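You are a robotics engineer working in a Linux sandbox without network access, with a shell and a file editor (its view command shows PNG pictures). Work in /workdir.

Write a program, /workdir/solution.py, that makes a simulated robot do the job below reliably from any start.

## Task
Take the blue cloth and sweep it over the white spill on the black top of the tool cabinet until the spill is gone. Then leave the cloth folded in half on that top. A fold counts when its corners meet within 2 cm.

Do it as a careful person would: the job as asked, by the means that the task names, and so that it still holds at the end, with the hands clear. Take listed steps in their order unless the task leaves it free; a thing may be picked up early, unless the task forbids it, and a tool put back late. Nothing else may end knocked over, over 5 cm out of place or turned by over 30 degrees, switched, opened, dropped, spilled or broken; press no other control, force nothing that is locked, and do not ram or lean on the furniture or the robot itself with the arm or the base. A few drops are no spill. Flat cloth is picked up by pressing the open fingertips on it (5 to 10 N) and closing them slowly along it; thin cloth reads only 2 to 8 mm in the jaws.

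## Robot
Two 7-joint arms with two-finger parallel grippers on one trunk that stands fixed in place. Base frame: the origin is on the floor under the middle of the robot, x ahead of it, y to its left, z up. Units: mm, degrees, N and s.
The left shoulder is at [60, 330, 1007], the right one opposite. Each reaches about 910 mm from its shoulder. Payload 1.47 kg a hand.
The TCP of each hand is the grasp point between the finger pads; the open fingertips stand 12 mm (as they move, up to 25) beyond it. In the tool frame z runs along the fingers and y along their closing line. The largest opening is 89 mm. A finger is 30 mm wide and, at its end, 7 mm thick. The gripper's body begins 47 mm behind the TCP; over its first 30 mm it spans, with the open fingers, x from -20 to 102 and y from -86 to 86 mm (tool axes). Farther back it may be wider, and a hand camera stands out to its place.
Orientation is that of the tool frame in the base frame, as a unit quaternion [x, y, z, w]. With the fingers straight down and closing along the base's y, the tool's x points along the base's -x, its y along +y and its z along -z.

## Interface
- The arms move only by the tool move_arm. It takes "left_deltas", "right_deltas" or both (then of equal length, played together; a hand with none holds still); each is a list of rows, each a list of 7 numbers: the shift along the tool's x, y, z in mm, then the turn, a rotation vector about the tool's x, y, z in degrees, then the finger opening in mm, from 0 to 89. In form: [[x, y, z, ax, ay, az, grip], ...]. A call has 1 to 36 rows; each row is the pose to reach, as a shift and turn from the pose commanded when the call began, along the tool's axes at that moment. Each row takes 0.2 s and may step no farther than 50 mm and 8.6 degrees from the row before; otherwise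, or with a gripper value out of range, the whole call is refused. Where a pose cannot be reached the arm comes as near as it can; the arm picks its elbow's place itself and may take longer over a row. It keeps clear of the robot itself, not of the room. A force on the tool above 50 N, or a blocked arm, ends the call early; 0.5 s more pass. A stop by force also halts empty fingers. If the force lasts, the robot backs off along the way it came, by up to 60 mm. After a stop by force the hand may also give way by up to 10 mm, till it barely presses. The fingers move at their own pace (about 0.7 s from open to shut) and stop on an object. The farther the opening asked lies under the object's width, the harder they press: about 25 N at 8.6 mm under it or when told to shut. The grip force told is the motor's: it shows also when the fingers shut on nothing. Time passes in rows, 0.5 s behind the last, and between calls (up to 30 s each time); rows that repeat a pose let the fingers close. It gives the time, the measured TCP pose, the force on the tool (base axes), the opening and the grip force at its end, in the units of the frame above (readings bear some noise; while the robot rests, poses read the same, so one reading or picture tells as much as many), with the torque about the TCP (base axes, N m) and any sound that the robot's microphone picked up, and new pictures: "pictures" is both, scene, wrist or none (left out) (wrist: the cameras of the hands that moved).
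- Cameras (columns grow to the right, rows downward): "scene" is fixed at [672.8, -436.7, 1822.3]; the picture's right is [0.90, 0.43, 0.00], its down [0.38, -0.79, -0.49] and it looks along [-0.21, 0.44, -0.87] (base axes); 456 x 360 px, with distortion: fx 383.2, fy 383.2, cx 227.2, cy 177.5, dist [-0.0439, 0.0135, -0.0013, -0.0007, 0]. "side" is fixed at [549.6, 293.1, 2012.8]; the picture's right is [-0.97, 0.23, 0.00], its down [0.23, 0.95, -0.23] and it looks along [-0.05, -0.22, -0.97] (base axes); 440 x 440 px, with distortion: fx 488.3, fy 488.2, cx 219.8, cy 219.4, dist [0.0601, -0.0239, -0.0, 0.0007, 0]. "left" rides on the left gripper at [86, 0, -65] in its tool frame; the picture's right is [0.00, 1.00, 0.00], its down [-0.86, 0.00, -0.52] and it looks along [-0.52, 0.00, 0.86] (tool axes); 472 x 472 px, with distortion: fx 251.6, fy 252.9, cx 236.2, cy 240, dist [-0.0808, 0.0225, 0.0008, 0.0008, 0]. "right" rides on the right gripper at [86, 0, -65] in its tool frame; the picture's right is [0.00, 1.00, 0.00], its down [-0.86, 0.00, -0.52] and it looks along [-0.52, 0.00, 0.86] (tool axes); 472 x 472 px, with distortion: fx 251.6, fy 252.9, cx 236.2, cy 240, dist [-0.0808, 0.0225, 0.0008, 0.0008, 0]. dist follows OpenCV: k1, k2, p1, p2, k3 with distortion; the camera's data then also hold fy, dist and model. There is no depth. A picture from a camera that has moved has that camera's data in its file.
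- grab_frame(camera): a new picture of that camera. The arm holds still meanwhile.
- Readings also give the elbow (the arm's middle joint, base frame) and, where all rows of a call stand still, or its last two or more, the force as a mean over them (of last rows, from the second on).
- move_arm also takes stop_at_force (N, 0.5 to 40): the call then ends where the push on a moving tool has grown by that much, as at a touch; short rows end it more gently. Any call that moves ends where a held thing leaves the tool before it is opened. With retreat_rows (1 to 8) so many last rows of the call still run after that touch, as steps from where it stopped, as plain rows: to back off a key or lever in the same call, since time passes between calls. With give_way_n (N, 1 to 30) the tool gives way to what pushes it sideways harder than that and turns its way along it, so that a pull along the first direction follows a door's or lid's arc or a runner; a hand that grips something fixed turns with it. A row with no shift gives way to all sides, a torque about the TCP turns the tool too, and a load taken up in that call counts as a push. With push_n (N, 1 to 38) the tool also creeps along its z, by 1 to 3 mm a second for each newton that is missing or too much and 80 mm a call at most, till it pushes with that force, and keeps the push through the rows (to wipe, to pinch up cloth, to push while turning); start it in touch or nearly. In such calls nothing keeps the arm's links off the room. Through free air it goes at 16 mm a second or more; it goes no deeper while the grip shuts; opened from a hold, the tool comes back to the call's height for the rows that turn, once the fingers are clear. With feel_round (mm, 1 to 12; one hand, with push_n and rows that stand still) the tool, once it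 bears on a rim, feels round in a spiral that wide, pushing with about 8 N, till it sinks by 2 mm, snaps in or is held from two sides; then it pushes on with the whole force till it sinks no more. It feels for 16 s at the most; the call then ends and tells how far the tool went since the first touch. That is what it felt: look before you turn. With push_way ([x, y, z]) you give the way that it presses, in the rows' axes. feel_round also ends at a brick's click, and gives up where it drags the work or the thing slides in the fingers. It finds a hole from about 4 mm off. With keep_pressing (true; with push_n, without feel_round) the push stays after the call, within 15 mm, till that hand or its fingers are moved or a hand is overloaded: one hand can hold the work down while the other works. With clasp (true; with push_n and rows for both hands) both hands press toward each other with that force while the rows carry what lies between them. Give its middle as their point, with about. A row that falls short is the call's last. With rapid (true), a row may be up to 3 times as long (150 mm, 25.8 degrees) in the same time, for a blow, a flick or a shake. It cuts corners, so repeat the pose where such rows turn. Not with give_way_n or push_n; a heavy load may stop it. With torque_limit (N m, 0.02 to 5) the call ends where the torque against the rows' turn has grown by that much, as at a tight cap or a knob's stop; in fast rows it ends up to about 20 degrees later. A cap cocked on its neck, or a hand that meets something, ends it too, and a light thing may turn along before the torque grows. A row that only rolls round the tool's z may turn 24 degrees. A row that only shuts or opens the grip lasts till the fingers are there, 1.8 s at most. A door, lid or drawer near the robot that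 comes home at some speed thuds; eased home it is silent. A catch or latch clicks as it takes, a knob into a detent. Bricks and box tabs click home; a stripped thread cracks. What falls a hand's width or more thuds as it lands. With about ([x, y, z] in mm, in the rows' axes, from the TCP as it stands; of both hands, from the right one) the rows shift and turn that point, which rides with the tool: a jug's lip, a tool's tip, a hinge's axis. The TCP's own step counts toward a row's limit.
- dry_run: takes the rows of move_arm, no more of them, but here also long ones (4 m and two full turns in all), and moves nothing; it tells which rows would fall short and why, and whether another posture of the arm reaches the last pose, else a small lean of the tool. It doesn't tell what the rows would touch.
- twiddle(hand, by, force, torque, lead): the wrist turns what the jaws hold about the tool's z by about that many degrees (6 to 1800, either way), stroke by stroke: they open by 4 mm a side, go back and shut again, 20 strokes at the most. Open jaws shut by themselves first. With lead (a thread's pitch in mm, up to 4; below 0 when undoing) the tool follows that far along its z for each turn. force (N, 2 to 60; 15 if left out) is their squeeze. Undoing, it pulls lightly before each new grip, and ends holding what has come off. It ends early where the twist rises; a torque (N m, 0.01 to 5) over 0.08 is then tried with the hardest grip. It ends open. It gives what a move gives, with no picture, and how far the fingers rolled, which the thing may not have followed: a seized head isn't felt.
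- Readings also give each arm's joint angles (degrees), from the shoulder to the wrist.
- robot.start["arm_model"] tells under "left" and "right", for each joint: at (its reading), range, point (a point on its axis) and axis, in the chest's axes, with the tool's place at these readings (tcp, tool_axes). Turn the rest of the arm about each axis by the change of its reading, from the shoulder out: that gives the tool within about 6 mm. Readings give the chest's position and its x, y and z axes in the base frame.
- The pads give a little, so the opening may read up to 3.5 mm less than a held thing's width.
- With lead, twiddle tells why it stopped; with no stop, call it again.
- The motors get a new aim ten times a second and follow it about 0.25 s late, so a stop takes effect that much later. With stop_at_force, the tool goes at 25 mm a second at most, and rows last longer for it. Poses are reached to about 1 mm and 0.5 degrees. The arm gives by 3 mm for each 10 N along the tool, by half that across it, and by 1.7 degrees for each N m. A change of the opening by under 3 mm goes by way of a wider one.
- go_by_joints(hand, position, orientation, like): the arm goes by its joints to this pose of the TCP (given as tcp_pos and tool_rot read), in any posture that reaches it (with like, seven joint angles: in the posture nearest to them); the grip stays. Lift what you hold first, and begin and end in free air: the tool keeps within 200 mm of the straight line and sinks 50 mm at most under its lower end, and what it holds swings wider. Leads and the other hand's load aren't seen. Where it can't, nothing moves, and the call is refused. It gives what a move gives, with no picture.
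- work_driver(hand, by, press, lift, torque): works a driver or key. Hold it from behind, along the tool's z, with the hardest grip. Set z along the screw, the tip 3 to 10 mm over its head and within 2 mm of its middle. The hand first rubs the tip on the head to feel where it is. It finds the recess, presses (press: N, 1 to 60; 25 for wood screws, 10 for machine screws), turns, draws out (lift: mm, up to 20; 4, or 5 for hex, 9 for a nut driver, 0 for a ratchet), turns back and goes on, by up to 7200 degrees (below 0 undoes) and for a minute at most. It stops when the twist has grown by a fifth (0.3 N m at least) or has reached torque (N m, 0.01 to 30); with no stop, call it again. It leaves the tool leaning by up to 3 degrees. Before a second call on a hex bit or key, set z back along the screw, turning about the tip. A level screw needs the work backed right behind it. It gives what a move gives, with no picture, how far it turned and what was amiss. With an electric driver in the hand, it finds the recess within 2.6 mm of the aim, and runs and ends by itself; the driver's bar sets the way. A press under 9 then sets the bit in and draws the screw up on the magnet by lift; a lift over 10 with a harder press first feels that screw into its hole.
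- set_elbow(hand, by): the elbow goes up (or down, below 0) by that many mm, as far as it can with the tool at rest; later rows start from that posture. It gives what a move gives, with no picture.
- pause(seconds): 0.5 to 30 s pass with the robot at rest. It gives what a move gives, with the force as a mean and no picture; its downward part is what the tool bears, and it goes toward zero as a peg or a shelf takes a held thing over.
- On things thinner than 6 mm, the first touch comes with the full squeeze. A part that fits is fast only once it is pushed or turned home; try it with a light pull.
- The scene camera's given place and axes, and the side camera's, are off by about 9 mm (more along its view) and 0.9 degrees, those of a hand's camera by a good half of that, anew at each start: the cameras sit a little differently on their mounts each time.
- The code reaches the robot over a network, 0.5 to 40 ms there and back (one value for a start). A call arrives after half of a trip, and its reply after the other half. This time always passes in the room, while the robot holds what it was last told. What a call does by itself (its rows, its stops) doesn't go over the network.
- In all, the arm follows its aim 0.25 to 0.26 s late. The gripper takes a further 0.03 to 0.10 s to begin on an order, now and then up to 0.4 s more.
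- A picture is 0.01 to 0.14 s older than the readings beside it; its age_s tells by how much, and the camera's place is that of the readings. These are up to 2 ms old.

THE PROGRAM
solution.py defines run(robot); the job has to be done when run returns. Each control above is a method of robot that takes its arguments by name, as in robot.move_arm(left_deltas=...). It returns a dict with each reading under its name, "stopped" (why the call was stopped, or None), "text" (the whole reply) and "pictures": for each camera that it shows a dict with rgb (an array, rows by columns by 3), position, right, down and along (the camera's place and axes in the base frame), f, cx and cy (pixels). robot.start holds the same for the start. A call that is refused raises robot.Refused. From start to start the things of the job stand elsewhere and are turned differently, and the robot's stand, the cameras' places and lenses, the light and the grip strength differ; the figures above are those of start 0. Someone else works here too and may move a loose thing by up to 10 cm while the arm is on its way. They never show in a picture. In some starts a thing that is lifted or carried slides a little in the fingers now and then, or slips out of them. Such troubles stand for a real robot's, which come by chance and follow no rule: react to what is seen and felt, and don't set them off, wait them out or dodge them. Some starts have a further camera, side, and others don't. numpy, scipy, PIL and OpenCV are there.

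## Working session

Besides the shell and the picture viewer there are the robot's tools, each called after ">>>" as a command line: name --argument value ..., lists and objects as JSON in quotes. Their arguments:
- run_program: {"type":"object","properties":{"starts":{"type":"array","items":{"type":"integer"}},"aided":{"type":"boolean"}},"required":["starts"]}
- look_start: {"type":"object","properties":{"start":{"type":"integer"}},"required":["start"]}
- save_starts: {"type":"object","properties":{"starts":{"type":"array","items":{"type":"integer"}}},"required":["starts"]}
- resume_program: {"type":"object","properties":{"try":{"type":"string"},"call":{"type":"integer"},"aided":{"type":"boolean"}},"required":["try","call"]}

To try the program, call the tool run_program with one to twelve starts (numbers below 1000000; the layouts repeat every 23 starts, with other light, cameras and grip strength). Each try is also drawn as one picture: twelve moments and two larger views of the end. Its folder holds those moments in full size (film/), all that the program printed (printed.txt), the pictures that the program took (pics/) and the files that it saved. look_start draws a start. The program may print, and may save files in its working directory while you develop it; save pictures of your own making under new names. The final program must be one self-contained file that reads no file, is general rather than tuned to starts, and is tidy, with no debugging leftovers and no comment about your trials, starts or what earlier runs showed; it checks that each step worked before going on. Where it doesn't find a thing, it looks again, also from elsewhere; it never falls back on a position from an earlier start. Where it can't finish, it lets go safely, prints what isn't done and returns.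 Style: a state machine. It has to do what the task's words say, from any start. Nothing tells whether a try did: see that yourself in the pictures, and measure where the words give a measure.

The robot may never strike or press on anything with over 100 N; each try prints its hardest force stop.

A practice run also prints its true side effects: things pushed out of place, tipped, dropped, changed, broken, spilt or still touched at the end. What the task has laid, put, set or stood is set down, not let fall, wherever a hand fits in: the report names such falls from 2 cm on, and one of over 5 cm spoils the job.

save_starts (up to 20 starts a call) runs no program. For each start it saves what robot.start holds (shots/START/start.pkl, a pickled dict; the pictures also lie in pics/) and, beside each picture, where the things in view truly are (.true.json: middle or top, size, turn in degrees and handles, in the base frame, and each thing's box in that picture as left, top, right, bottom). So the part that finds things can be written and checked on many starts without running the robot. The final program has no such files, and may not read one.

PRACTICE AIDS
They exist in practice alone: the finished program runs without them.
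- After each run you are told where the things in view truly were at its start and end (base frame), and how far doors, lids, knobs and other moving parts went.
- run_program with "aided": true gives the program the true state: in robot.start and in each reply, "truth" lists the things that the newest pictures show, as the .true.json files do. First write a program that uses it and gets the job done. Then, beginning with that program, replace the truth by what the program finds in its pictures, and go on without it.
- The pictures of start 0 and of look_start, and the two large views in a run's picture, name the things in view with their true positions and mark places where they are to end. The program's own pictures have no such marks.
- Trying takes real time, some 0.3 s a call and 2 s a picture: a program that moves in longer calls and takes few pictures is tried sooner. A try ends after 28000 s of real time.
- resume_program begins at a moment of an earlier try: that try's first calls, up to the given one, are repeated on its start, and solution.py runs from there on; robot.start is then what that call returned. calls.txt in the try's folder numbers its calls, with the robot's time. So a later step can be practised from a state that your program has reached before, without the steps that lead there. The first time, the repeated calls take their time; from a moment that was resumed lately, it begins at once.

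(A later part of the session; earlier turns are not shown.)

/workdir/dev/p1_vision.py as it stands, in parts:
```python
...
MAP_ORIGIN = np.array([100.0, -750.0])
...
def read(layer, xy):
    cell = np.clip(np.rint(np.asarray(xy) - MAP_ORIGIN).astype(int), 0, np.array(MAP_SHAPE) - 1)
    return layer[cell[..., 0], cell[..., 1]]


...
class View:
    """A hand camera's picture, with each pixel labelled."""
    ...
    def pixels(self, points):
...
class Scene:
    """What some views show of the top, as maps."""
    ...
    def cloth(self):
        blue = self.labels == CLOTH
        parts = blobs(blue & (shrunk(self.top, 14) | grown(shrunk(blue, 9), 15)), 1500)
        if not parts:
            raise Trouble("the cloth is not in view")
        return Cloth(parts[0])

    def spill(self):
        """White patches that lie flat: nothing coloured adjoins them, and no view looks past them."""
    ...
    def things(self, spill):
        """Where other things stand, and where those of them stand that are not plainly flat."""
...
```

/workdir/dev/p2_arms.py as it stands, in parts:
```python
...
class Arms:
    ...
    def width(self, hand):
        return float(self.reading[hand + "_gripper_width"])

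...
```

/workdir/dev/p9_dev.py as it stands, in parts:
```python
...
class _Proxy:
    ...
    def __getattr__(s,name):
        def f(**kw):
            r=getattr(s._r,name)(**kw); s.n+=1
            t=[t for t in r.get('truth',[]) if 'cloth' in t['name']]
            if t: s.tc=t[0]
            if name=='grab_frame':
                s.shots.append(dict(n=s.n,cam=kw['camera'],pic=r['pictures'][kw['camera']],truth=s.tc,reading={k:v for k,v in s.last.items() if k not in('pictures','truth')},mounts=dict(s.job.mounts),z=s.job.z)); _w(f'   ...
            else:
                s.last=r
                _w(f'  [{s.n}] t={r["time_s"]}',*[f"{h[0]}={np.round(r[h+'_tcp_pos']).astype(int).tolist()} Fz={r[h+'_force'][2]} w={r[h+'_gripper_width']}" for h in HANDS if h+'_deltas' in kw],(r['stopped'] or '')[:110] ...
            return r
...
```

```bash
cd /workdir; cut -c1-260 runs/008_start17/log.txt
```

```text
> find
  [1] t=1.4 l=[380, 191, 1322] Fz=-0.7 w=0.0 r=[378, -112, 1319] Fz=-0.6 w=0.0   [[487, 92, 963], [482, -116, 963], [691, -122, 963], [696, 85, 964]] 965.0 1.0
  [2] pic left
  [3] pic right
  z 947.6 top [ 431. -166.] [901. 512.] corners [[488, 92], [496, -121], [721, -125], [710, 88]] sides [213. 225. 213. 222.] area 50375 ang 0.7 [94, 103, 120, 118] spill 4437 room -7 size None
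> gauge
  [4] t=3.6 l=[306, 220, 1260] Fz=-0.2 w=0.0   [[487, 92, 963], [482, -116, 963], [691, -122, 963], [696, 85, 964]] 965.0 1.0
  [5] t=6.7 r=[592, -16, 1046] Fz=0.9 w=79.6   [[487, 92, 963], [482, -116, 963], [691, -122, 963], [696, 85, 964]] 965.0 1.0
  [6] pic right
  [7] t=8.4 r=[589, -19, 1029] Fz=-0.6 w=79.6   [[487, 92, 963], [482, -116, 963], [691, -122, 963], [696, 85, 964]] 965.0 1.0
  [8] t=11.9 r=[591, -20, 980] Fz=2.2 w=79.8 stopped in row 15 (right hand): the force on the tool changed by as much as was asked; the commanded pose now   [[489, 92, 963], [483, -115, 963], [692, -121, 963], [698, 86, 964]] 965.0 1.0
  [9] t=12.6 r=[587, -19, 1007] Fz=-0.9 w=79.4   [[488, 92, 963], [482, -115, 963], [692, -122, 963], [697, 86, 964]] 965.0 1.0
  [10] pic right
  [11] t=14.4 r=[543, -46, 1129] Fz=-0.1 w=79.4   [[488, 92, 963], [482, -115, 963], [692, -122, 963], [697, 86, 964]] 965.0 1.0
  [12] t=17.3 r=[315, -214, 1263] Fz=-0.3 w=79.4   [[488, 92, 963], [482, -115, 963], [692, -122, 963], [697, 86, 964]] 965.0 1.0
  [13] t=20.8 l=[589, -14, 1055] Fz=-0.2 w=79.6   [[488, 92, 963], [482, -115, 963], [692, -122, 963], [697, 86, 964]] 965.0 1.0
  [14] pic left
  [15] t=22.5 l=[590, -21, 1008] Fz=-0.3 w=79.6   [[488, 92, 963], [482, -115, 963], [692, -122, 963], [697, 86, 964]] 965.0 1.0
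  [16] pic left
  [17] t=24.3 l=[548, 7, 1126] Fz=-0.1 w=79.6   [[488, 92, 963], [482, -115, 963], [692, -122, 963], [697, 86, 964]] 965.0 1.0
  z 959.0 {'right': [-0.1, 0.0, 0.2, 2.0, -7.9, -0.4], 'left': [0.1, -0.0, -0.4, -1.4, 3.3, -0.9]}
> survey
  [18] t=27.2 l=[382, 191, 1325] Fz=0.2 w=0.5 r=[376, -115, 1319] Fz=0.7 w=0.1   [[488, 92, 963], [482, -115, 963], [692, -122, 963], [697, 86, 964]] 965.0 1.0
  [19] pic left
  [20] pic right
  z 959.0 top [ 433. -161.] [862. 500.] corners [[488, 95], [481, -116], [693, -127], [702, 85]] sides [211. 212. 212. 214.] area 47366 ang -2.5 [100, 106, 111, 122] spill 5081 room 9 size 212.5
> take
  [21] t=30.0 r=[309, -216, 1261] Fz=-1.3 w=0.1   [[488, 92, 963], [482, -115, 963], [692, -122, 963], [697, 86, 964]] 965.0 1.0
  [22] t=33.3 l=[588, 46, 1053] Fz=0.9 w=36.2   [[488, 92, 963], [482, -115, 963], [692, -122, 963], [697, 86, 964]] 965.0 1.0
  [23] pic left
  [24] t=35.1 l=[591, 46, 1011] Fz=-0.3 w=36.2   [[488, 92, 963], [482, -115, 963], [692, -122, 963], [697, 86, 964]] 965.0 1.0
  [25] t=37.3 l=[591, 44, 989] Fz=2.4 w=36.2 stopped in row 9 (left hand): the force on the tool changed by as much as was asked; the commanded pose now li  [[490, 93, 963], [482, -114, 963], [692, -122, 963], [699, 86, 964]] 965.0 1.0
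  [26] t=38.4 l=[592, 45, 988] Fz=5.6 w=36.2   [[490, 94, 963], [483, -113, 963], [692, -121, 963], [698, 86, 964]] 964.0 1.0
  [27] t=46.7 l=[592, 46, 988] Fz=6.7 w=7.1   [[505, 106, 963], [487, -100, 963], [695, -102, 963], [685, 103, 963]] 977.0 0.94
> wipe
  [28] t=54.5 l=[604, 169, 988] Fz=5.1 w=4.7   [[521, 225, 963], [506, 19, 963], [714, 27, 963], [691, 230, 963]] 978.0 0.92
  [29] t=62.2 l=[551, 249, 988] Fz=7.2 w=4.7   [[466, 305, 963], [458, 98, 963], [667, 113, 963], [641, 310, 965]] 980.0 0.91
  [30] t=65.7 l=[568, 63, 988] Fz=7.4 w=4.7   [[486, 122, 963], [473, -84, 963], [682, -73, 963], [653, 130, 963]] 978.0 0.92
  [31] t=69.2 l=[568, 61, 986] Fz=7.6 w=44.2   [[469, 106, 963], [474, -102, 963], [683, -90, 963], [665, 116, 964]] 968.0 1.0
  [32] t=70.9 l=[524, 85, 1102] Fz=0.6 w=45.9   [[468, 106, 963], [474, -102, 963], [683, -91, 963], [665, 116, 964]] 968.0 1.0
> survey
  [33] t=73.8 l=[379, 189, 1320] Fz=-0.3 w=0.2 r=[377, -108, 1321] Fz=0.2 w=0.1   [[468, 106, 963], [474, -102, 963], [683, -91, 963], [665, 116, 964]] 968.0 1.0
  [34] pic left
  [35] pic right
  z 959.0 top [ 433. -161.] [862. 500.] corners [[466, 108], [473, -104], [688, -93], [666, 119]] sides [212. 215. 213. 200.] area 45962 ang 3.5 [94, 99, 111, 118] spill 0 room 5 size 212.5
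> inspect
  [36] t=75.8 l=[309, 219, 1264] Fz=0.3 w=0.2 r=[311, -222, 1260] Fz=0.2 w=0.1   [[468, 106, 963], [474, -102, 963], [683, -91, 963], [665, 116, 964]] 968.0 1.0
  [37] t=79.6 l=[310, 220, 1263] Fz=0.2 w=0.2 r=[312, -223, 1262] Fz=-0.7 w=0.1   [[468, 106, 963], [474, -102, 963], [683, -91, 963], [665, 116, 964]] 968.0 1.0
  [38] t=81.9 l=[568, 88, 1121] Fz=0.1 w=0.2 r=[568, -71, 1122] Fz=1.6 w=0.1   [[468, 106, 963], [474, -102, 963], [683, -91, 963], [665, 116, 964]] 968.0 1.0
  [39] pic left
  [40] pic right
  z 959.0 top [ 433. -161.] [862. 500.] corners [[470, 106], [477, -104], [685, -92], [667, 115]] sides [210. 208. 208. 197.] area 40636 ang 3.2 [96, 104, 108, 100] spill 0 room 8 size 212.5
> flatten
> let_go
  -> None
PRINT Not done: the cloth is not seen to lie folded in half.
cpu 3.2545500780000003
```

```bash
cd /workdir; grep -v '^  \[' runs/008_start6/log.txt | cut -c1-260; ls runs/008_start6 runs/008_start6/pics
```

```text
> find
  z 970.8 top [ 383. -255.] [805. 389.] corners [[440, -5], [434, -207], [640, -215], [647, -17]] sides [202. 206. 198. 207.] area 43682 ang -2.3 [113, 107, 106, 124] spill 4433 room 8 size None
> gauge
  z 958.9 {'right': [-0.0, 0.1, -0.1, -4.6, -4.1, -3.9], 'left': [-0.0, -0.1, -0.2, 0.6, -4.2, -6.1]}
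> survey
  z 958.9 top [ 376. -270.] [815. 398.] corners [[436, -9], [432, -215], [642, -225], [648, -18]] sides [206. 210. 207. 212.] area 45900 ang -2.0 [94, 114, 115, 109] spill 4380 room 9 size 208.9
> take
> wipe
> survey
  z 958.9 top [ 376. -270.] [815. 398.] corners [[410, 45], [419, -164], [626, -153], [609, 55]] sides [209. 207. 209. 199.] area 44461 ang 3.3 [106, 107, 119, 120] spill 0 room 11 size 208.9
> inspect
  z 958.9 top [ 376. -270.] [815. 398.] corners [[412, 47], [420, -162], [630, -149], [608, 56]] sides [209. 210. 206. 196.] area 39999 ang 3.6 [97, 108, 113, 99] spill 0 room 8 size 208.9
> fold
> sight_corner
  -> [410.33333333  45.66666667]
> sight_corner
  -> [ 419.2 -161.8]
> sight_corner
  -> [607.66666667  48.66666667]
> sight_corner
  -> [ 613.25 -159.  ]
> inspect
  z 958.9 top [ 376. -270.] [815. 398.] corners [[504, 44], [513, -165], [624, -151], [611, 45]] sides [209. 112. 196. 107.] area 19862 ang 3.4 [100, 111, 116, 103] spill 0 room 15 size 208.9
> finish
  z 958.9 top [ 376. -270.] [815. 398.] corners [[502, 44], [511, -166], [626, -161], [612, 47]] sides [210. 115. 208. 110.] area 23788 ang 2.8 [100, 121, 103, 99] spill 0 room 12 size 208.9
> survey
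  z 958.9 top [ 376. -270.] [815. 398.] corners [[503, 45], [511, -163], [627, -162], [612, 47]] sides [208. 116. 210. 109.] area 23956 ang 2.3 [97, 136, 100, 113] spill 0 room 11 size 208.9
> inspect
  z 958.9 top [ 376. -270.] [815. 398.] corners [[503, 43], [512, -165], [620, -152], [609, 46]] sides [208. 109. 198. 106.] area 19503 ang 3.3 [102, 106, 123, 98] spill 0 room 20 size 208.9
> finish
  z 958.9 top [ 376. -270.] [815. 398.] corners [[503, 44], [513, -169], [626, -162], [613, 45]] sides [213. 113. 207. 110.] area 23792 ang 2.8 [102, 113, 101, 122] spill 0 room 12 size 208.9
> survey
  z 958.9 top [ 376. -270.] [815. 398.] corners [[502, 43], [514, -170], [626, -163], [613, 46]] sides [213. 112. 209. 111.] area 23991 ang 3.1 [103, 115, 97, 121] spill 0 room 12 size 208.9
> inspect
  z 958.9 top [ 376. -270.] [815. 398.] corners [[504, 45], [511, -164], [620, -152], [609, 47]] sides [209. 110. 199. 105.] area 19563 ang 2.9 [98, 107, 123, 95] spill 0 room 19 size 208.9
> finish
  z 958.9 top [ 376. -270.] [815. 398.] corners [[504, 46], [512, -167], [629, -157], [612, 47]] sides [213. 117. 205. 108.] area 23817 ang 3.2 [91, 114, 114, 118] spill 0 room 12 size 208.9
> survey
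  z 958.9 top [ 376. -270.] [815. 398.] corners [[502, 41], [514, -169], [627, -162], [612, 46]] sides [210. 113. 209. 110.] area 23721 ang 3.5 [112, 116, 99, 118] spill 0 room 12 size 208.9
> inspect
  z 958.9 top [ 376. -270.] [815. 398.] corners [[504, 45], [512, -165], [621, -150], [608, 47]] sides [210. 110. 197. 104.] area 19382 ang 3.5 [100, 109, 123, 97] spill 0 room 19 size 208.9
> finish
  z 958.9 top [ 376. -270.] [815. 398.] corners [[503, 46], [511, -167], [625, -163], [613, 45]] sides [213. 114. 208. 110.] area 23968 ang 2.0 [95, 119, 99, 115] spill 0 room 13 size 208.9
> survey
  z 958.9 top [ 376. -270.] [815. 398.] corners [[503, 44], [513, -168], [628, -158], [613, 47]] sides [212. 115. 206. 110.] area 23989 ang 3.4 [103, 120, 122, 111] spill 0 room 11 size 208.9
> inspect
  z 958.9 top [ 376. -270.] [815. 398.] corners [[502, 42], [513, -167], [620, -152], [608, 47]] sides [209. 108. 199. 106.] area 19372 ang 4.0 [102, 101, 122, 99] spill 0 room 20 size 208.9
> let_go
  -> None
cpu 9.358669688
runs/008_start6:
calls.txt
film
film.png
log.txt
pics
printed.txt
shots.pkl
solution.py

runs/008_start6/pics:
000_left.json
000_left.png
000_right.json
000_right.png
000_scene.json
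000_scene.png
000_side.json
000_side.png
002_left.json
002_left.png
003_right.json
003_right.png
007_right.json
007_right.png
012_right.json
012_right.png
017_left.json
017_left.png
019_left.json
019_left.png
023_left.json
023_left.png
024_right.json
024_right.png
028_left.json
028_left.png
044_left.json
044_left.png
045_right.json
045_right.png
050_left.json
050_left.png
051_right.json
051_right.png
053_left.json
053_left.png
054_right.json
054_right.png
062_left.json
062_left.png
063_right.json
063_right.png
069_left.json
069_left.png
070_right.json
070_right.png
075_left.json
075_left.png
076_right.json
076_right.png
079_left.json
079_left.png
080_right.json
080_right.png
085_left.json
085_left.png
086_right.json
086_right.png
091_left.json
091_left.png
092_right.json
092_right.png
094_left.json
094_left.png
095_right.json
095_right.png
100_left.json
100_left.png
101_right.json
101_right.png
106_left.json
106_left.png
107_right.json
107_right.png
109_left.json
109_left.png
110_right.json
110_right.png
115_left.json
115_left.png
116_right.json
116_right.png
121_left.json
121_left.png
122_right.json
122_right.png
124_left.json
124_left.png
125_right.json
125_right.png
130_left.json
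130_left.png
131_right.json
131_right.png
```

```bash
cd /workdir; cat dev/pm.py dev/t1.py; python3 dev/pm.py 008_start6 /tmp/a.png 4 1 '044*png' '045*png' '050*png' '051*png' '053*png' '054*png' '062*png' '063*png' '069*png' '070*png' '075*png' '076*png'; grep '^  \[' runs/008_start6/log.txt | sed -n 30,62p | cut -c1-250
```

```text
import sys,glob,cv2,numpy as np,os
# pm.py run out cols scale patterns...
run,out,cols,sc=sys.argv[1],sys.argv[2],int(sys.argv[3]),float(sys.argv[4])
run=glob.glob(f'runs/{run}_*')[0]
fs=[]
for p in sys.argv[5:]: fs+=sorted(glob.glob(f'{run}/pics/{p}.png'))+sorted(glob.glob(f'{run}/{p}.png'))
ims=[]
for f in fs:
    im=cv2.imread(f); k=472/max(im.shape[:2]); im=cv2.resize(im,None,fx=k*sc,fy=k*sc,interpolation=cv2.INTER_CUBIC if k*sc>1 else cv2.INTER_AREA)
    S=int(472*sc)+2; c=np.zeros((S,S,3),np.uint8); c[:im.shape[0],:im.shape[1]]=im
    cv2.putText(c,os.path.basename(f)[:-4],(3,14),0,0.5,(0,255,255),1); ims.append(c)
while len(ims)%cols: ims.append(ims[0]*0)
cv2.imwrite(out,np.vstack([np.hstack(ims[k:k+cols]) for k in range(0,len(ims),cols)]))
import pickle,json,time,sys
exec(open('dev/p1_vision.py').read())
COL=np.array([[60,0,60],[30,30,30],[220,160,60],[255,255,255],[0,140,255]],np.uint8)
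def draw(sc,spill=None,things=None,tall=None,cl=None):
    im=COL[sc.labels]
    if spill is not None: im[spill]=(0,255,255); im[things]=(0,200,0); im[tall]=(0,0,255)
    if cl is not None:
        for c in cl.corners: cv2.circle(im,tuple((c-MAP_ORIGIN)[::-1].astype(int).tolist()),5,(0,0,255),1)
    return im[260:800,470:1280][::-1,::-1]
if __name__=='__main__':
  ims=[]
  for s in (6,8,13,17):
    sh=pickle.load(open(f'runs/007_start{s}/shots.pkl','rb')); t0=time.time()
    vs=[View(x[2],0,np.zeros(6)) for x in sh if x[0]=='survey']
    z,top=find_top(vs); P=places(top)
    sc=Scene(vs,z,top); sp=sc.spill(); th,tall=sc.things(sp); cl=sc.cloth()
    print(s,z,P.min(0),P.max(0),sh[0][3]['tool cabinet top']['top'],cl.corners.tolist(),cl.area,round(cl.angle,1),[round(cl.corner_angle(c)) for c in cl.corners],sp.sum(),places(sp).mean(0),time.time()-t0)
    ims.append(draw(sc,sp,th,tall,cl))
  cv2.imwrite('dev/m1.png',cv2.resize(np.vstack([np.hstack(ims[:2]),np.hstack(ims[2:])]),None,fx=.7,fy=.7,interpolation=cv2.INTER_AREA))
  [30] t=63.2 l=[512, 2, 988] Fz=8.1 w=7.0   [[422, 59, 963], [419, -148, 963], [628, -134, 963], [598, 69, 963]] 978.0 0.94
  [31] t=65.7 l=[511, 0, 986] Fz=6.3 w=46.2   [[411, 46, 963], [417, -161, 963], [626, -150, 963], [608, 57, 964]] 969.0 1.0
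  [32] t=67.4 l=[471, 29, 1102] Fz=-0.3 w=45.8   [[410, 46, 963], [417, -161, 963], [626, -150, 963], [608, 57, 964]] 968.0 1.0
  [33] t=69.5 l=[379, 192, 1323] Fz=-0.3 w=0.0 r=[379, -108, 1319] Fz=-1.0 w=0.0   [[410, 46, 963], [417, -161, 963], [626, -150, 963], [608, 57, 964]] 968.0 1.0
  [34] pic left
  [35] pic right
  [36] t=71.5 l=[310, 217, 1262] Fz=0.3 w=0.0 r=[309, -222, 1262] Fz=0.4 w=0.0   [[410, 46, 963], [417, -161, 963], [626, -150, 963], [608, 57, 964]] 968.0 1.0
  [37] t=74.6 l=[309, 219, 1262] Fz=-0.1 w=0.0 r=[310, -221, 1264] Fz=0.2 w=0.0   [[410, 46, 963], [417, -161, 963], [626, -150, 963], [608, 57, 964]] 968.0 1.0
  [38] t=77.5 l=[510, 25, 1118] Fz=-1.0 w=0.0 r=[510, -134, 1118] Fz=0.6 w=0.0   [[410, 46, 963], [417, -161, 963], [626, -150, 963], [608, 57, 964]] 968.0 1.0
  [39] pic left
  [40] pic right
  [41] t=79.0 l=[423, 23, 1028] Fz=-0.3 w=36.1 r=[427, -138, 1028] Fz=0.8 w=36.1   [[410, 46, 963], [417, -161, 963], [626, -150, 963], [608, 57, 964]] 968.0 1.0
  [42] pic left
  [43] pic right
  [44] t=80.0 l=[419, 22, 1012] Fz=0.2 w=36.1 r=[426, -137, 1013] Fz=-0.3 w=36.1   [[410, 46, 963], [417, -161, 963], [626, -150, 963], [608, 57, 964]] 968.0 1.0
  [45] t=82.2 l=[419, 22, 988] Fz=2.1 w=36.1 r=[426, -137, 988] Fz=1.5 w=36.1 stopped in row 9 (left hand): the force on the tool changed by as much as was asked; the commanded pose now li  [[411, 46, 964], [418, -161, 964], [626, -150, 963], [608, 5
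  [46] t=83.3 l=[420, 22, 987] Fz=4.2 w=36.5 r=[426, -137, 987] Fz=6.1 w=36.3   [[411, 46, 964], [418, -161, 964], [626, -150, 963], [608, 56, 964]] 968.0 1.0
  [47] t=86.5 l=[421, 21, 988] Fz=6.5 w=4.1 r=[427, -137, 988] Fz=7.9 w=5.1   [[418, 46, 968], [426, -160, 964], [612, -158, 963], [607, 49, 964]] 973.0 0.96
  [48] t=89.6 l=[548, 25, 1034] Fz=-0.1 w=4.1 r=[554, -131, 1035] Fz=-0.3 w=4.0   [[549, 50, 1014], [558, -153, 1009], [612, -158, 963], [607, 49, 964]] 1021.0 0.53
  [49] pic left
  [50] pic right
  [51] t=91.1 l=[575, 24, 1002] Fz=0.2 w=4.1 r=[580, -135, 999] Fz=0.4 w=4.0   [[577, 49, 982], [583, -157, 973], [613, -158, 963], [607, 49, 964]] 986.0 0.53
  [52] t=93.4 l=[591, 25, 1001] Fz=0.5 w=29.8 r=[595, -135, 999] Fz=1.1 w=29.9   [[605, 50, 975], [613, -156, 980], [613, -158, 963], [607, 49, 964]] 980.0 0.53
  [53] t=94.7 l=[595, 26, 1041] Fz=-0.2 w=29.8 r=[599, -135, 1039] Fz=0.2 w=29.9   [[605, 50, 975], [613, -156, 980], [613, -158, 963], [607, 49, 964]] 980.0 0.53
  [54] t=96.1 l=[512, 28, 1119] Fz=0.7 w=0.2 r=[510, -132, 1119] Fz=-0.1 w=0.2   [[605, 50, 975], [613, -156, 980], [613, -158, 963], [607, 49, 964]] 980.0 0.53
  [55] pic left
  [56] pic right
  [57] t=98.5 l=[310, 222, 1260] Fz=0.2 w=0.2 r=[312, -221, 1260] Fz=-0.3 w=0.2   [[605, 50, 975], [613, -156, 980], [613, -158, 963], [607, 49, 964]] 980.0 0.53
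  [58] t=101.6 l=[310, 222, 1260] Fz=-0.4 w=0.2 r=[312, -220, 1261] Fz=-0.8 w=0.2   [[605, 50, 975], [613, -156, 980], [613, -158, 963], [607, 49, 964]] 980.0 0.53
  [59] t=102.9 l=[380, 188, 1321] Fz=0.4 w=0.2 r=[380, -112, 1323] Fz=0.5 w=0.2   [[605, 50, 975], [613, -156, 980], [613, -158, 963], [607, 49, 964]] 980.0 0.53
  [60] pic left
  [61] pic right
  [62] t=104.8 l=[378, 191, 1321] Fz=-0.4 w=0.2 r=[378, -110, 1320] Fz=-0.3 w=0.2   [[605, 50, 975], [613, -156, 980], [613, -158, 963], [607, 49, 964]] 980.0 0.53Traceback (most recent call last):
  File "/workdir/dev/pm.py", line 4, in <module>
    run=glob.glob(f'runs/{run}_*')[0]
        ~~~~~~~~~~~~~~~~~~~~~~~~~~^^^
IndexError: list index out of range
```

```bash
cd /workdir; cat > dev/sv.py <<'E'
# sv.py run out cols scale [L] n... : montage of the program's shots (L: with labels beside)
import sys,pickle,cv2,numpy as np
exec(open('dev/p1_vision.py').read())
COL=np.array([[60,0,60],[30,30,30],[220,160,60],[255,255,255],[0,140,255]],np.uint8)
def load(run): return pickle.load(open(f'runs/{run}/shots.pkl','rb'))
def mk(s): return View(s['pic'],s['reading'][s['cam']+'_gripper_width'],s['mounts'].get(s['cam'],np.zeros(6)))
if __name__=='__main__':
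    run,out,cols,sc=sys.argv[1],sys.argv[2],int(sys.argv[3]),float(sys.argv[4]); a=sys.argv[5:]
    L='L' in a; ns=[int(x) for x in a if x.lstrip('-').isdigit()]
    d=load(run); ims=[]
    sel=[s for s in d['shots'] if not ns or s['n'] in ns]+[d['shots'][k] for k in ns if k<0]
    for s in sel:
        v=mk(s); im=np.ascontiguousarray(np.asarray(s['pic']['rgb'],np.uint8)[:,:,::-1])
        im=cv2.resize(im,None,fx=sc,fy=sc,interpolation=cv2.INTER_CUBIC if sc>1 else cv2.INTER_AREA)
        if s['truth'] and 'T' in a:
            for p in v.pixels(np.array(s['truth']['own_corners'])): cv2.circle(im,tuple(np.rint((p+.5)*sc-.5).astype(int).tolist()),2,(0,0,255),-1)
        cv2.putText(im,f"{s['n']} {s['cam']}",(3,14),0,0.5,(0,255,255),1); ims.append(im)
        if L: ims.append(cv2.resize(COL[v.labels],im.shape[1::-1],interpolation=cv2.INTER_NEAREST))
    while len(ims)%cols: ims.append(ims[0]*0)
    cv2.imwrite(out,np.vstack([np.hstack(ims[k:k+cols]) for k in range(0,len(ims),cols)]))
E
python3 dev/sv.py 008_start6 /tmp/a.png 4 1 T 39 40 42 43 49 50 55 56 60 61; head -70 runs/008_start6/calls.txt | cut -c1-150 | tail -40
```

```text
31 65.7 s move_arm
32 67.4 s move_arm
33 69.5 s move_arm
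34 69.5 s grab_frame
35 69.6 s grab_frame
36 71.5 s move_arm
37 74.6 s move_arm
38 77.5 s move_arm
39 77.5 s grab_frame
40 77.5 s grab_frame
41 79.0 s move_arm
42 79.0 s grab_frame
43 79.2 s grab_frame
44 80.0 s move_arm
45 82.2 s move_arm
46 83.3 s move_arm
47 86.5 s move_arm
48 89.6 s move_arm
49 89.6 s grab_frame
50 89.7 s grab_frame
51 91.1 s move_arm
52 93.4 s move_arm
53 94.7 s move_arm
54 96.1 s move_arm
55 96.2 s grab_frame
56 96.2 s grab_frame
57 98.5 s move_arm
58 101.6 s move_arm
59 102.9 s move_arm
60 102.9 s grab_frame
61 103.0 s grab_frame
62 104.8 s move_arm
63 104.8 s grab_frame
64 104.9 s grab_frame
65 106.7 s move_arm
66 109.8 s move_arm
67 112.9 s move_arm
68 112.9 s grab_frame
69 112.9 s grab_frame
70 116.2 s move_arm
```

View /tmp/a.png

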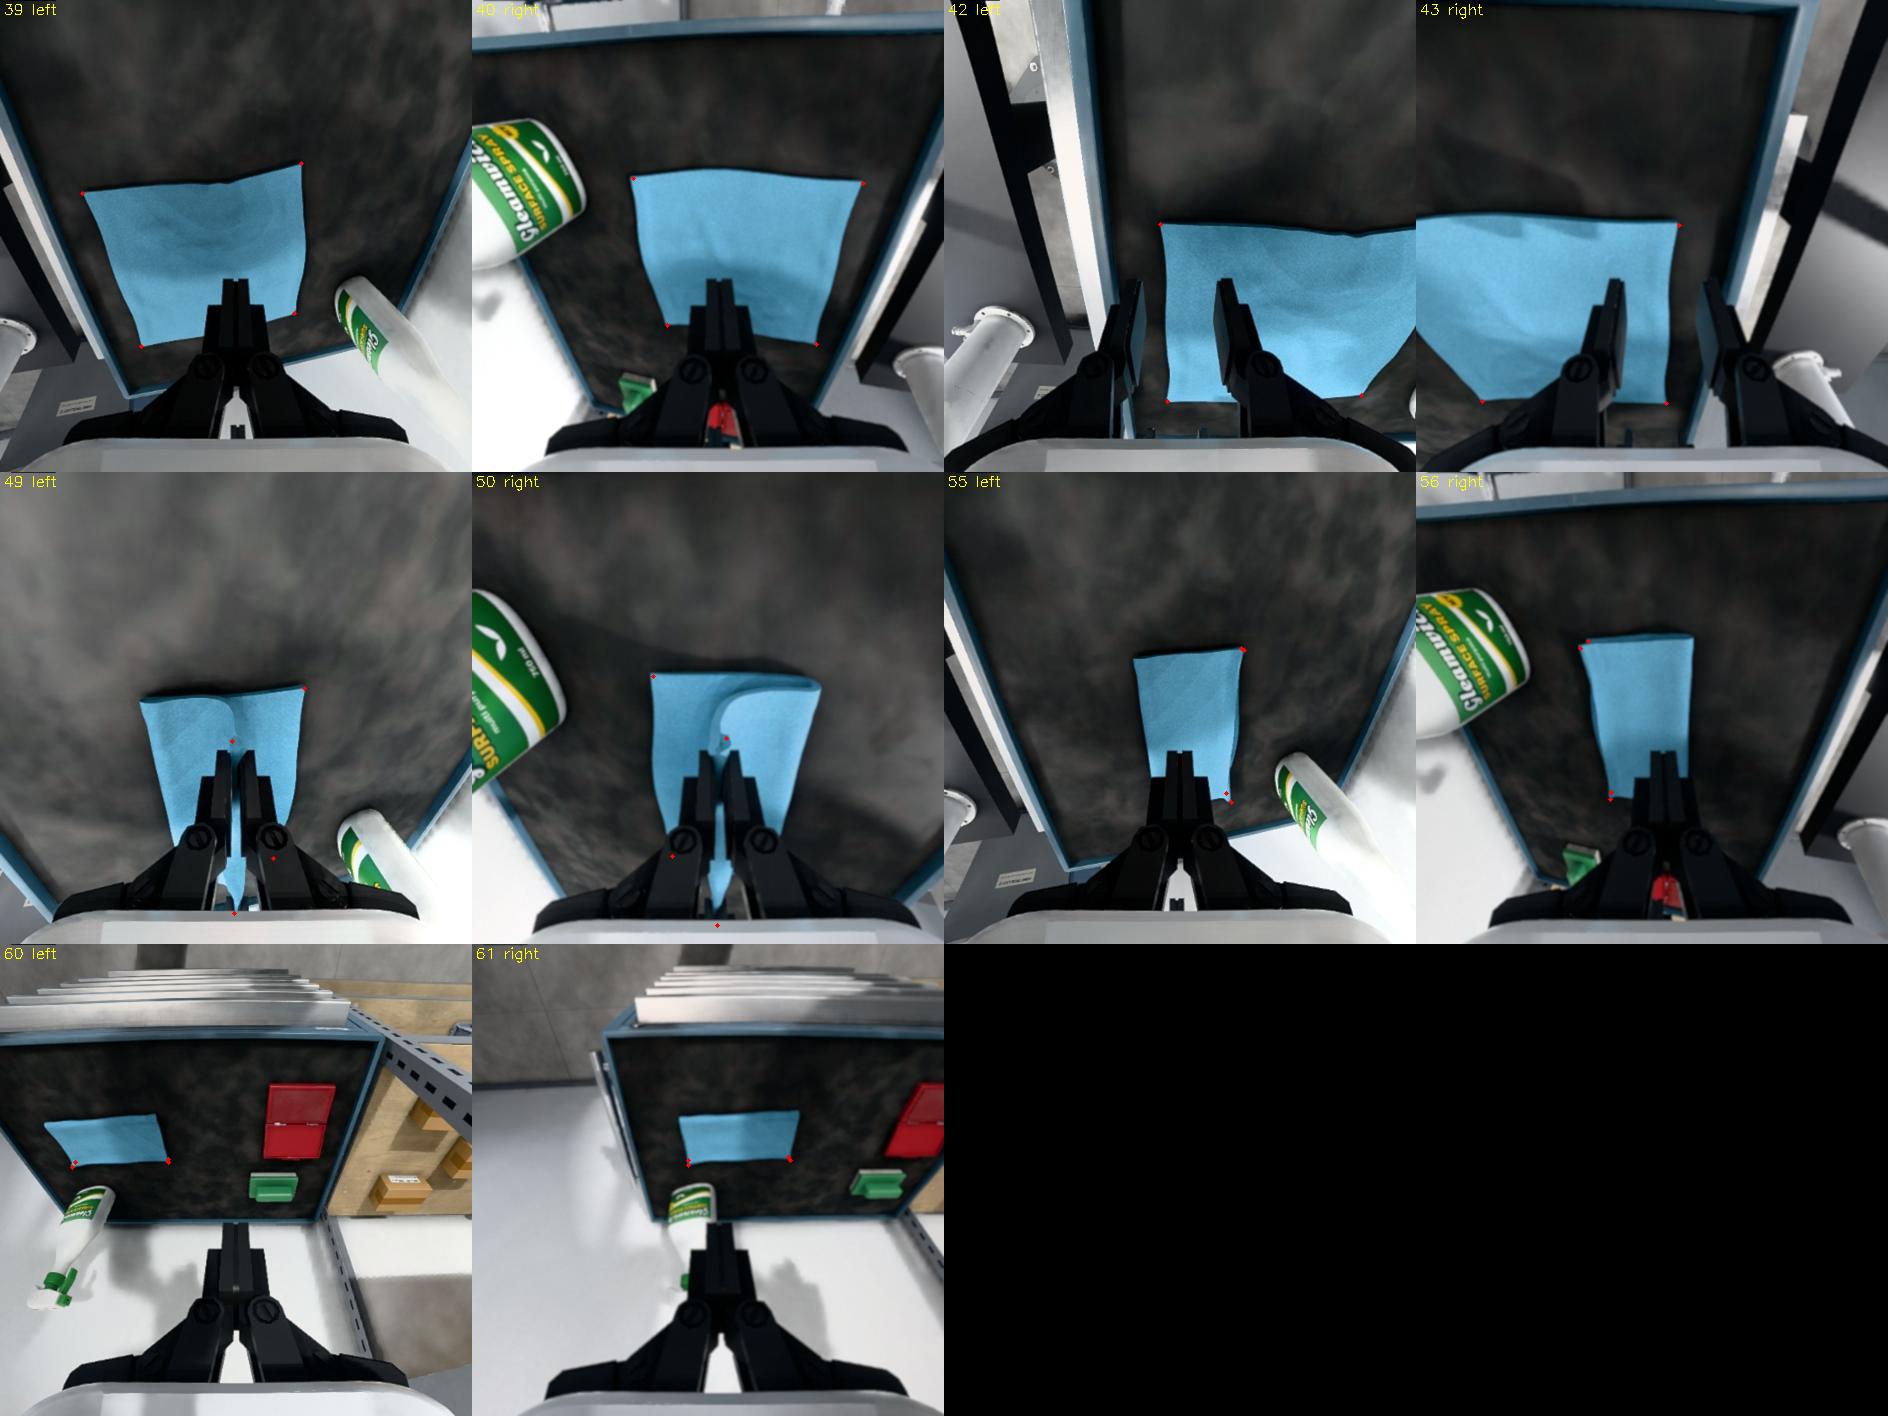

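```bash
cd /workdir; cat > dev/mp.py <<'E'
# mp.py run out n1,n2 n3,n4 ... : maps
import sys; sys.path.insert(0,'dev')
from sv import *
def draw(sc,cl=None,truth=None,extra=True):
    im=COL[sc.labels]
    if extra:
        sp=sc.spill(); th,tall=sc.things(sp); im[th]=(0,200,0); im[tall]=(0,0,255); im[sp]=(0,255,255)
    if cl is not None:
        for c in cl.corners: cv2.circle(im,tuple((c-MAP_ORIGIN)[::-1].astype(int).tolist()),5,(0,0,255),1)
    if truth:
        for c in np.array(truth['own_corners'])[:,:2]: cv2.circle(im,tuple((c-MAP_ORIGIN)[::-1].round().astype(int).tolist()),2,(255,0,255),-1)
    return np.ascontiguousarray(im[260:800,470:1280][::-1,::-1])
if __name__=='__main__':
    d=load(sys.argv[1]); ims=[]
    for g in sys.argv[3:]:
        ss=[s for s in d['shots'] if str(s['n']) in g.split(',')]
        sc=Scene([mk(s) for s in ss],ss[0]['z'],d['top'])
        try: cl=sc.cloth()
        except Trouble: cl=None
        im=draw(sc,cl,ss[0]['truth']); cv2.putText(im,g,(3,14),0,0.5,(0,255,255),1); ims.append(im)
    if len(ims)%2: ims.append(ims[0]*0)
    cv2.imwrite(sys.argv[2],np.vstack([np.hstack(ims[k:k+2]) for k in range(0,len(ims),2)]))
E
python3 dev/mp.py 008_start6 /tmp/a.png 19,20 39,40 55,56 60,61
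```

```text
(no output)
```

View /tmp/a.png

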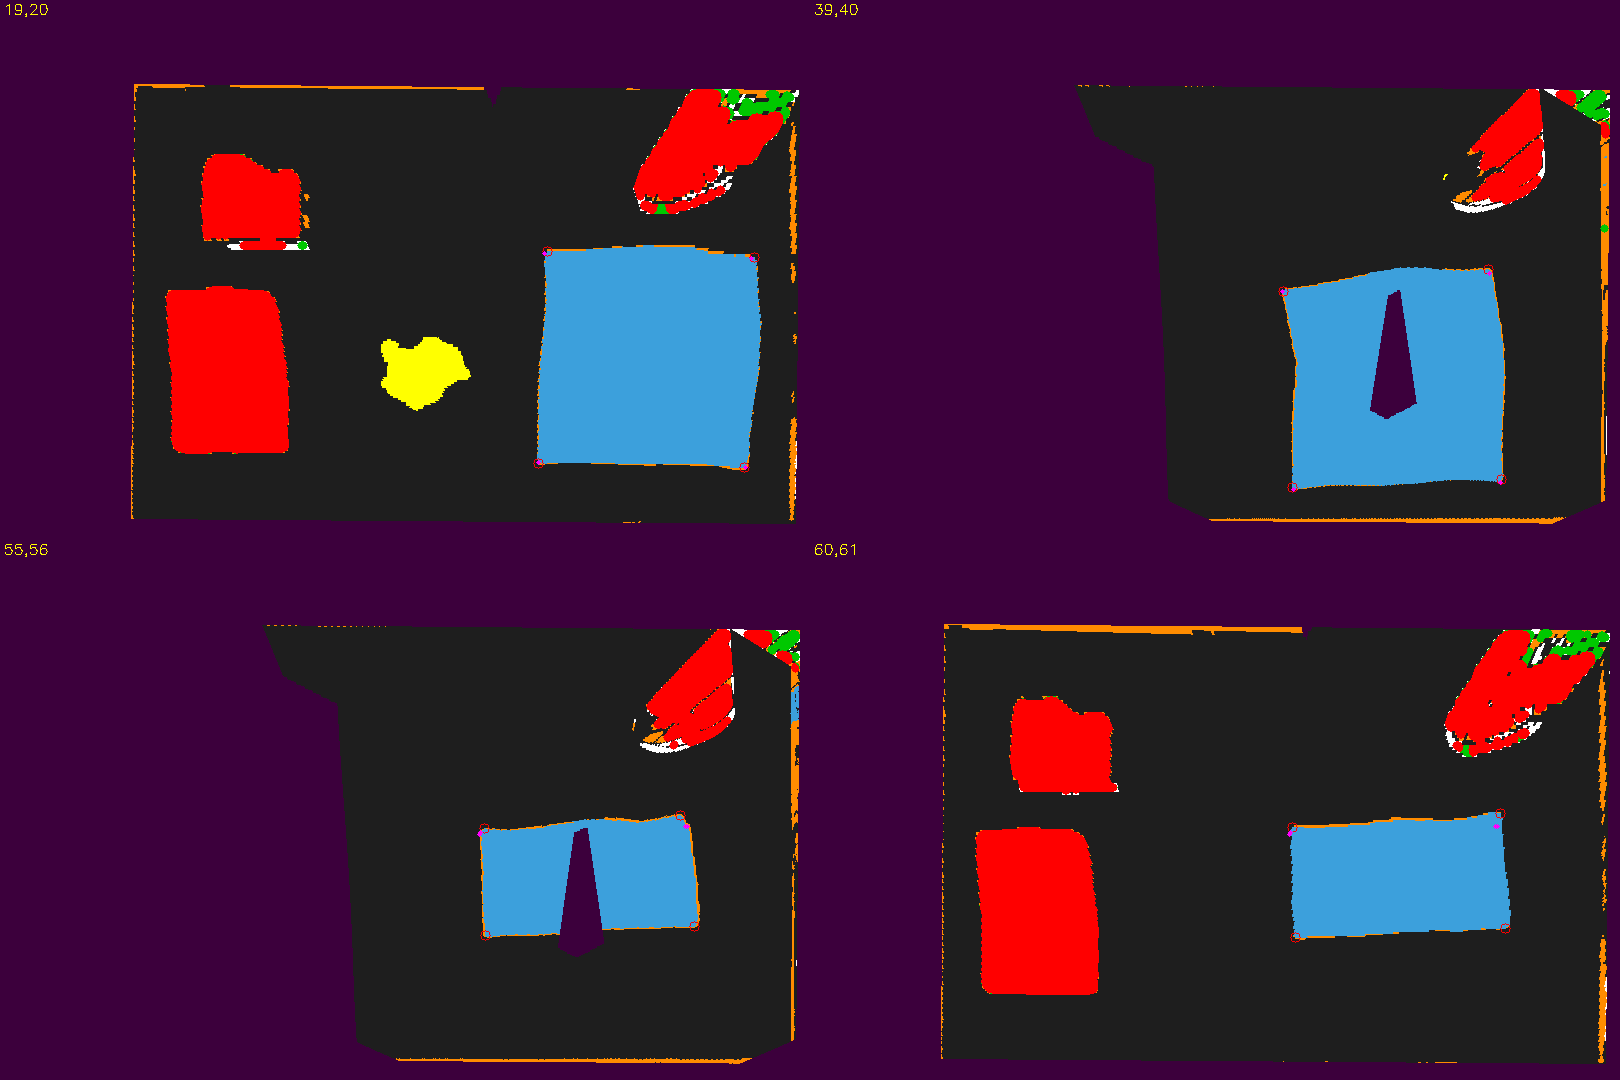

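```bash
cd /workdir; cat > dev/zm.py <<'E'
# zm.py run out cols half n... : zoom round the truth corners nearest each camera
import sys; sys.path.insert(0,'dev')
from sv import *
d=load(sys.argv[1]); cols,h=int(sys.argv[3]),int(sys.argv[4]); ims=[]
for s in d['shots']:
    if str(s['n']) not in sys.argv[5:] and sys.argv[5:]: continue
    v=mk(s); C=np.array(s['truth']['own_corners']); k=np.argmin(np.linalg.norm(C-v.origin,axis=1)); P=v.pixels(C); c=np.clip(P[k].astype(int),h,472-h)
    im=np.asarray(s['pic']['rgb'],np.uint8)[c[1]-h:c[1]+h,c[0]-h:c[0]+h,::-1]; sc=240/h
    im=cv2.resize(im,None,fx=sc,fy=sc,interpolation=cv2.INTER_CUBIC)
    for p in P: cv2.circle(im,tuple(np.rint((p-c+h+.5)*sc-.5).astype(int).tolist()),2,(0,0,255),-1)
    cv2.putText(im,f"{s['n']} {s['cam']}",(3,14),0,0.5,(0,255,255),1); ims.append(im)
while len(ims)%cols: ims.append(ims[0]*0)
cv2.imwrite(sys.argv[2],np.vstack([np.hstack(ims[k:k+cols]) for k in range(0,len(ims),cols)]))
E
python3 dev/zm.py 008_start6 /tmp/a.png 3 60 49 50 55 56 60 61; cat dev/lib0.py; cat dev/e1.py
```

```text
import numpy as np, cv2, pickle, time
from scipy.spatial.transform import Rotation as Rot, Slerp
_f=open('log.txt','w')
def print(*a):
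    _f.write(' '.join(str(x) for x in a)+'\n'); _f.flush()
DOWN=Rot.from_quat([0,1,0,0])
def ori(yaw=0,tilt=(0,0)):
    return Rot.from_rotvec(np.radians([tilt[0],tilt[1],0]))*Rot.from_euler('z',yaw,degrees=True)*DOWN
class Rb:
    def __init__(s,robot):
        s.r=robot; s.last=robot.start; s.grip={h:min(89,s.last[h+'_gripper_width']) for h in('left','right')}
        for h in s.grip:
            if s.last[h+'_grip_force']>3: s.grip[h]=0
        s.truth={}; s.upd(s.last); s.n=0
    def upd(s,r):
        for t in r.get('truth',[]) if isinstance(r.get('truth',[]),list) else r['truth'].get('things',[]): s.truth[t['name']]=t
    def pos(s,h): return np.array(s.last[h+'_tcp_pos'],float)
    def rot(s,h): return Rot.from_quat(s.last[h+'_tool_rot'])
    def go(s,tag='',step=40,turn=8,minrows=1,**kw):
        way={h:kw.pop(h) for h in('left','right') if h in kw}
        way={h:(w if isinstance(w,list) else [w]) for h,w in way.items()}
        cur={h:(s.pos(h),s.rot(h),s.grip[h]) for h in way}
        rows={h:[] for h in way}
        for k in range(len(next(iter(way.values())))):
            n=minrows; nx={}
            for h in way:
                p,R,g=way[h][k]; p0,R0,g0=cur[h]
                nx[h]=(p0 if p is None else np.array(p,float),R0 if R is None else R,g0 if g is None else g)
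                n=max(n,int(np.ceil(np.linalg.norm(nx[h][0]-p0)/step)),int(np.ceil(np.degrees((R0.inv()*nx[h][1]).magnitude())/turn)))
            for h in way:
                p0,R0,g0=cur[h];p,R,g=nx[h]; rv=(R0.inv()*R).as_rotvec()
                for i in range(1,n+1):
                    t=i/n; rows[h].append((p0+(p-p0)*t,R0*Rot.from_rotvec(rv*t),g0+(g-g0)*t))
                cur[h]=nx[h]
        N=len(next(iter(rows.values())))
        for a in range(0,N,36):
            args={}
            for h in way:
                p0,R0=s.pos(h),s.rot(h)
                args[h+'_deltas']=[[float(v) for v in (*R0.inv().apply(p-p0),*np.degrees((R0.inv()*R).as_rotvec()),np.clip(g,0,89))] for p,R,g in rows[h][a:a+36]]
                s.grip[h]=args[h+'_deltas'][-1][6]
            s.last=s.r.move_arm(**args,**kw); s.upd(s.last); s.n+=1
            for h in way:
                print(f"[{s.n}] {tag} t={s.last['time_s']} {h} p={s.last[h+'_tcp_pos']} want={np.round(rows[h][min(N,a+36)-1][0],1)} F={s.last[h+'_force']} w={s.last[h+'_gripper_width']} gf={s.last[h+'_grip_force']} stop={s.last['stopped']}")
            if s.last['stopped']: break
        return s.last
    def look(s,*cams):
        for c in cams:
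            r=s.r.grab_frame(camera=c); s.upd(r); s.n+=1
        s.cl()
        return r
    def cl(s,tag=''):
        t=s.truth.get('blue wiping cloth'); print('   cloth',tag,np.array(t['own_corners']).astype(int).tolist(),t['top_z'],t['lies_open'])
def run(robot):
    b=Rb(robot); shots=[]
    def snap(tag,*cams):
        for c in cams:
            r=b.look(c); shots.append((tag,c,r['pictures'][c],dict(b.truth),{k:v for k,v in b.last.items() if k!='pictures'}))
        pickle.dump(shots,open('shots.pkl','wb'))
    key=round(robot.start['left_tcp_pos'][1])
    yaw,off,op={87:(-90,(15,0),40),154:(-90,(15,50),40),146:(0,(15,50),36),168:(-90,(15,25),28)}[key]
    c=np.array(b.truth['blue wiping cloth']['centre']); T=np.array(b.truth['tool cabinet top']['top'])
    b.go('up',right=([340,-180,1300],ori(0),0),left=([340,180,1300],ori(0),0))
    b.go('tilt',right=([380,-100,1320],ori(0,(0,-15)),0),left=([380,200,1320],ori(0,(0,-15)),0)); snap('survey','left','right')
    b.go('up',right=([340,-180,1280],ori(0),0),left=([340,180,1280],ori(0),0))
    if yaw:
        b.last=robot.move_arm(left_deltas=[[0,0,0,0,0,-22.5*k,0] for k in range(1,13)],right_deltas=[[0,0,0,0,0,22.5*k,0] for k in range(1,13)]); print(b.last['text'])
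        b.go('tilt',right=([430,-60,1320],ori(90,(0,-20)),0),left=([430,200,1320],ori(-90,(10,-20)),0)); snap('over','left','right'); print(b.last['text'])
    b.go('right away',right=([330,-300,1220],ori(-yaw),None))
    P=c+[*off,0]
    b.go('above',left=[([P[0]-80,P[1]+80,1120],ori(yaw),80),([c[0],c[1]+30,1020],ori(yaw),80)]); snap('cal','left')
    b.go('above',left=([P[0],P[1],1000],ori(yaw),op))
    r=b.go('touch',left=([P[0],P[1],960],None,None),stop_at_force=4,step=4)
    r=b.go('press',left=(None,None,None),push_n=7,minrows=3)
    r=b.go('pinch',left=(None,None,0),push_n=7,minrows=8)
    snap('pinch','left')
    p=b.pos('left')
    S=np.array([T[0]-60,T[1]+40,p[2]])
    for dx in (0,18,-18):
        r=b.go('wipe',left=[(S+d,None,0) for d in ([dx,-55,0],[dx,35,0])],push_n=7,step=12); b.cl()
        r=b.go('wipe',left=(S+[dx,-55,0],None,0),push_n=7,step=12); b.cl()
    r=b.go('wipe',left=([T[0]-218+28+104+off[0],T[1]-130+off[1],p[2]],None,0),push_n=7,step=12)
    snap('wiped','left')
    r=b.go('spread',left=(None,None,op+6),push_n=7,minrows=8)
    p=b.pos('left')
    r=b.go('lift',left=(p+[0,0,30],None,None),step=30)
    c=np.array(b.truth['blue wiping cloth']['centre'])
    if yaw:
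        b.go('twin',left=([c[0],c[1]+85,1120],ori(-90,(0,-12)),0),right=([c[0],c[1]-85,1120],ori(90,(0,-12)),0)); snap('twin','left','right')
    else:
        b.go('twin',left=([c[0],c[1]+85,1140],ori(0,(0,-5)),0)); snap('twin','left')
```

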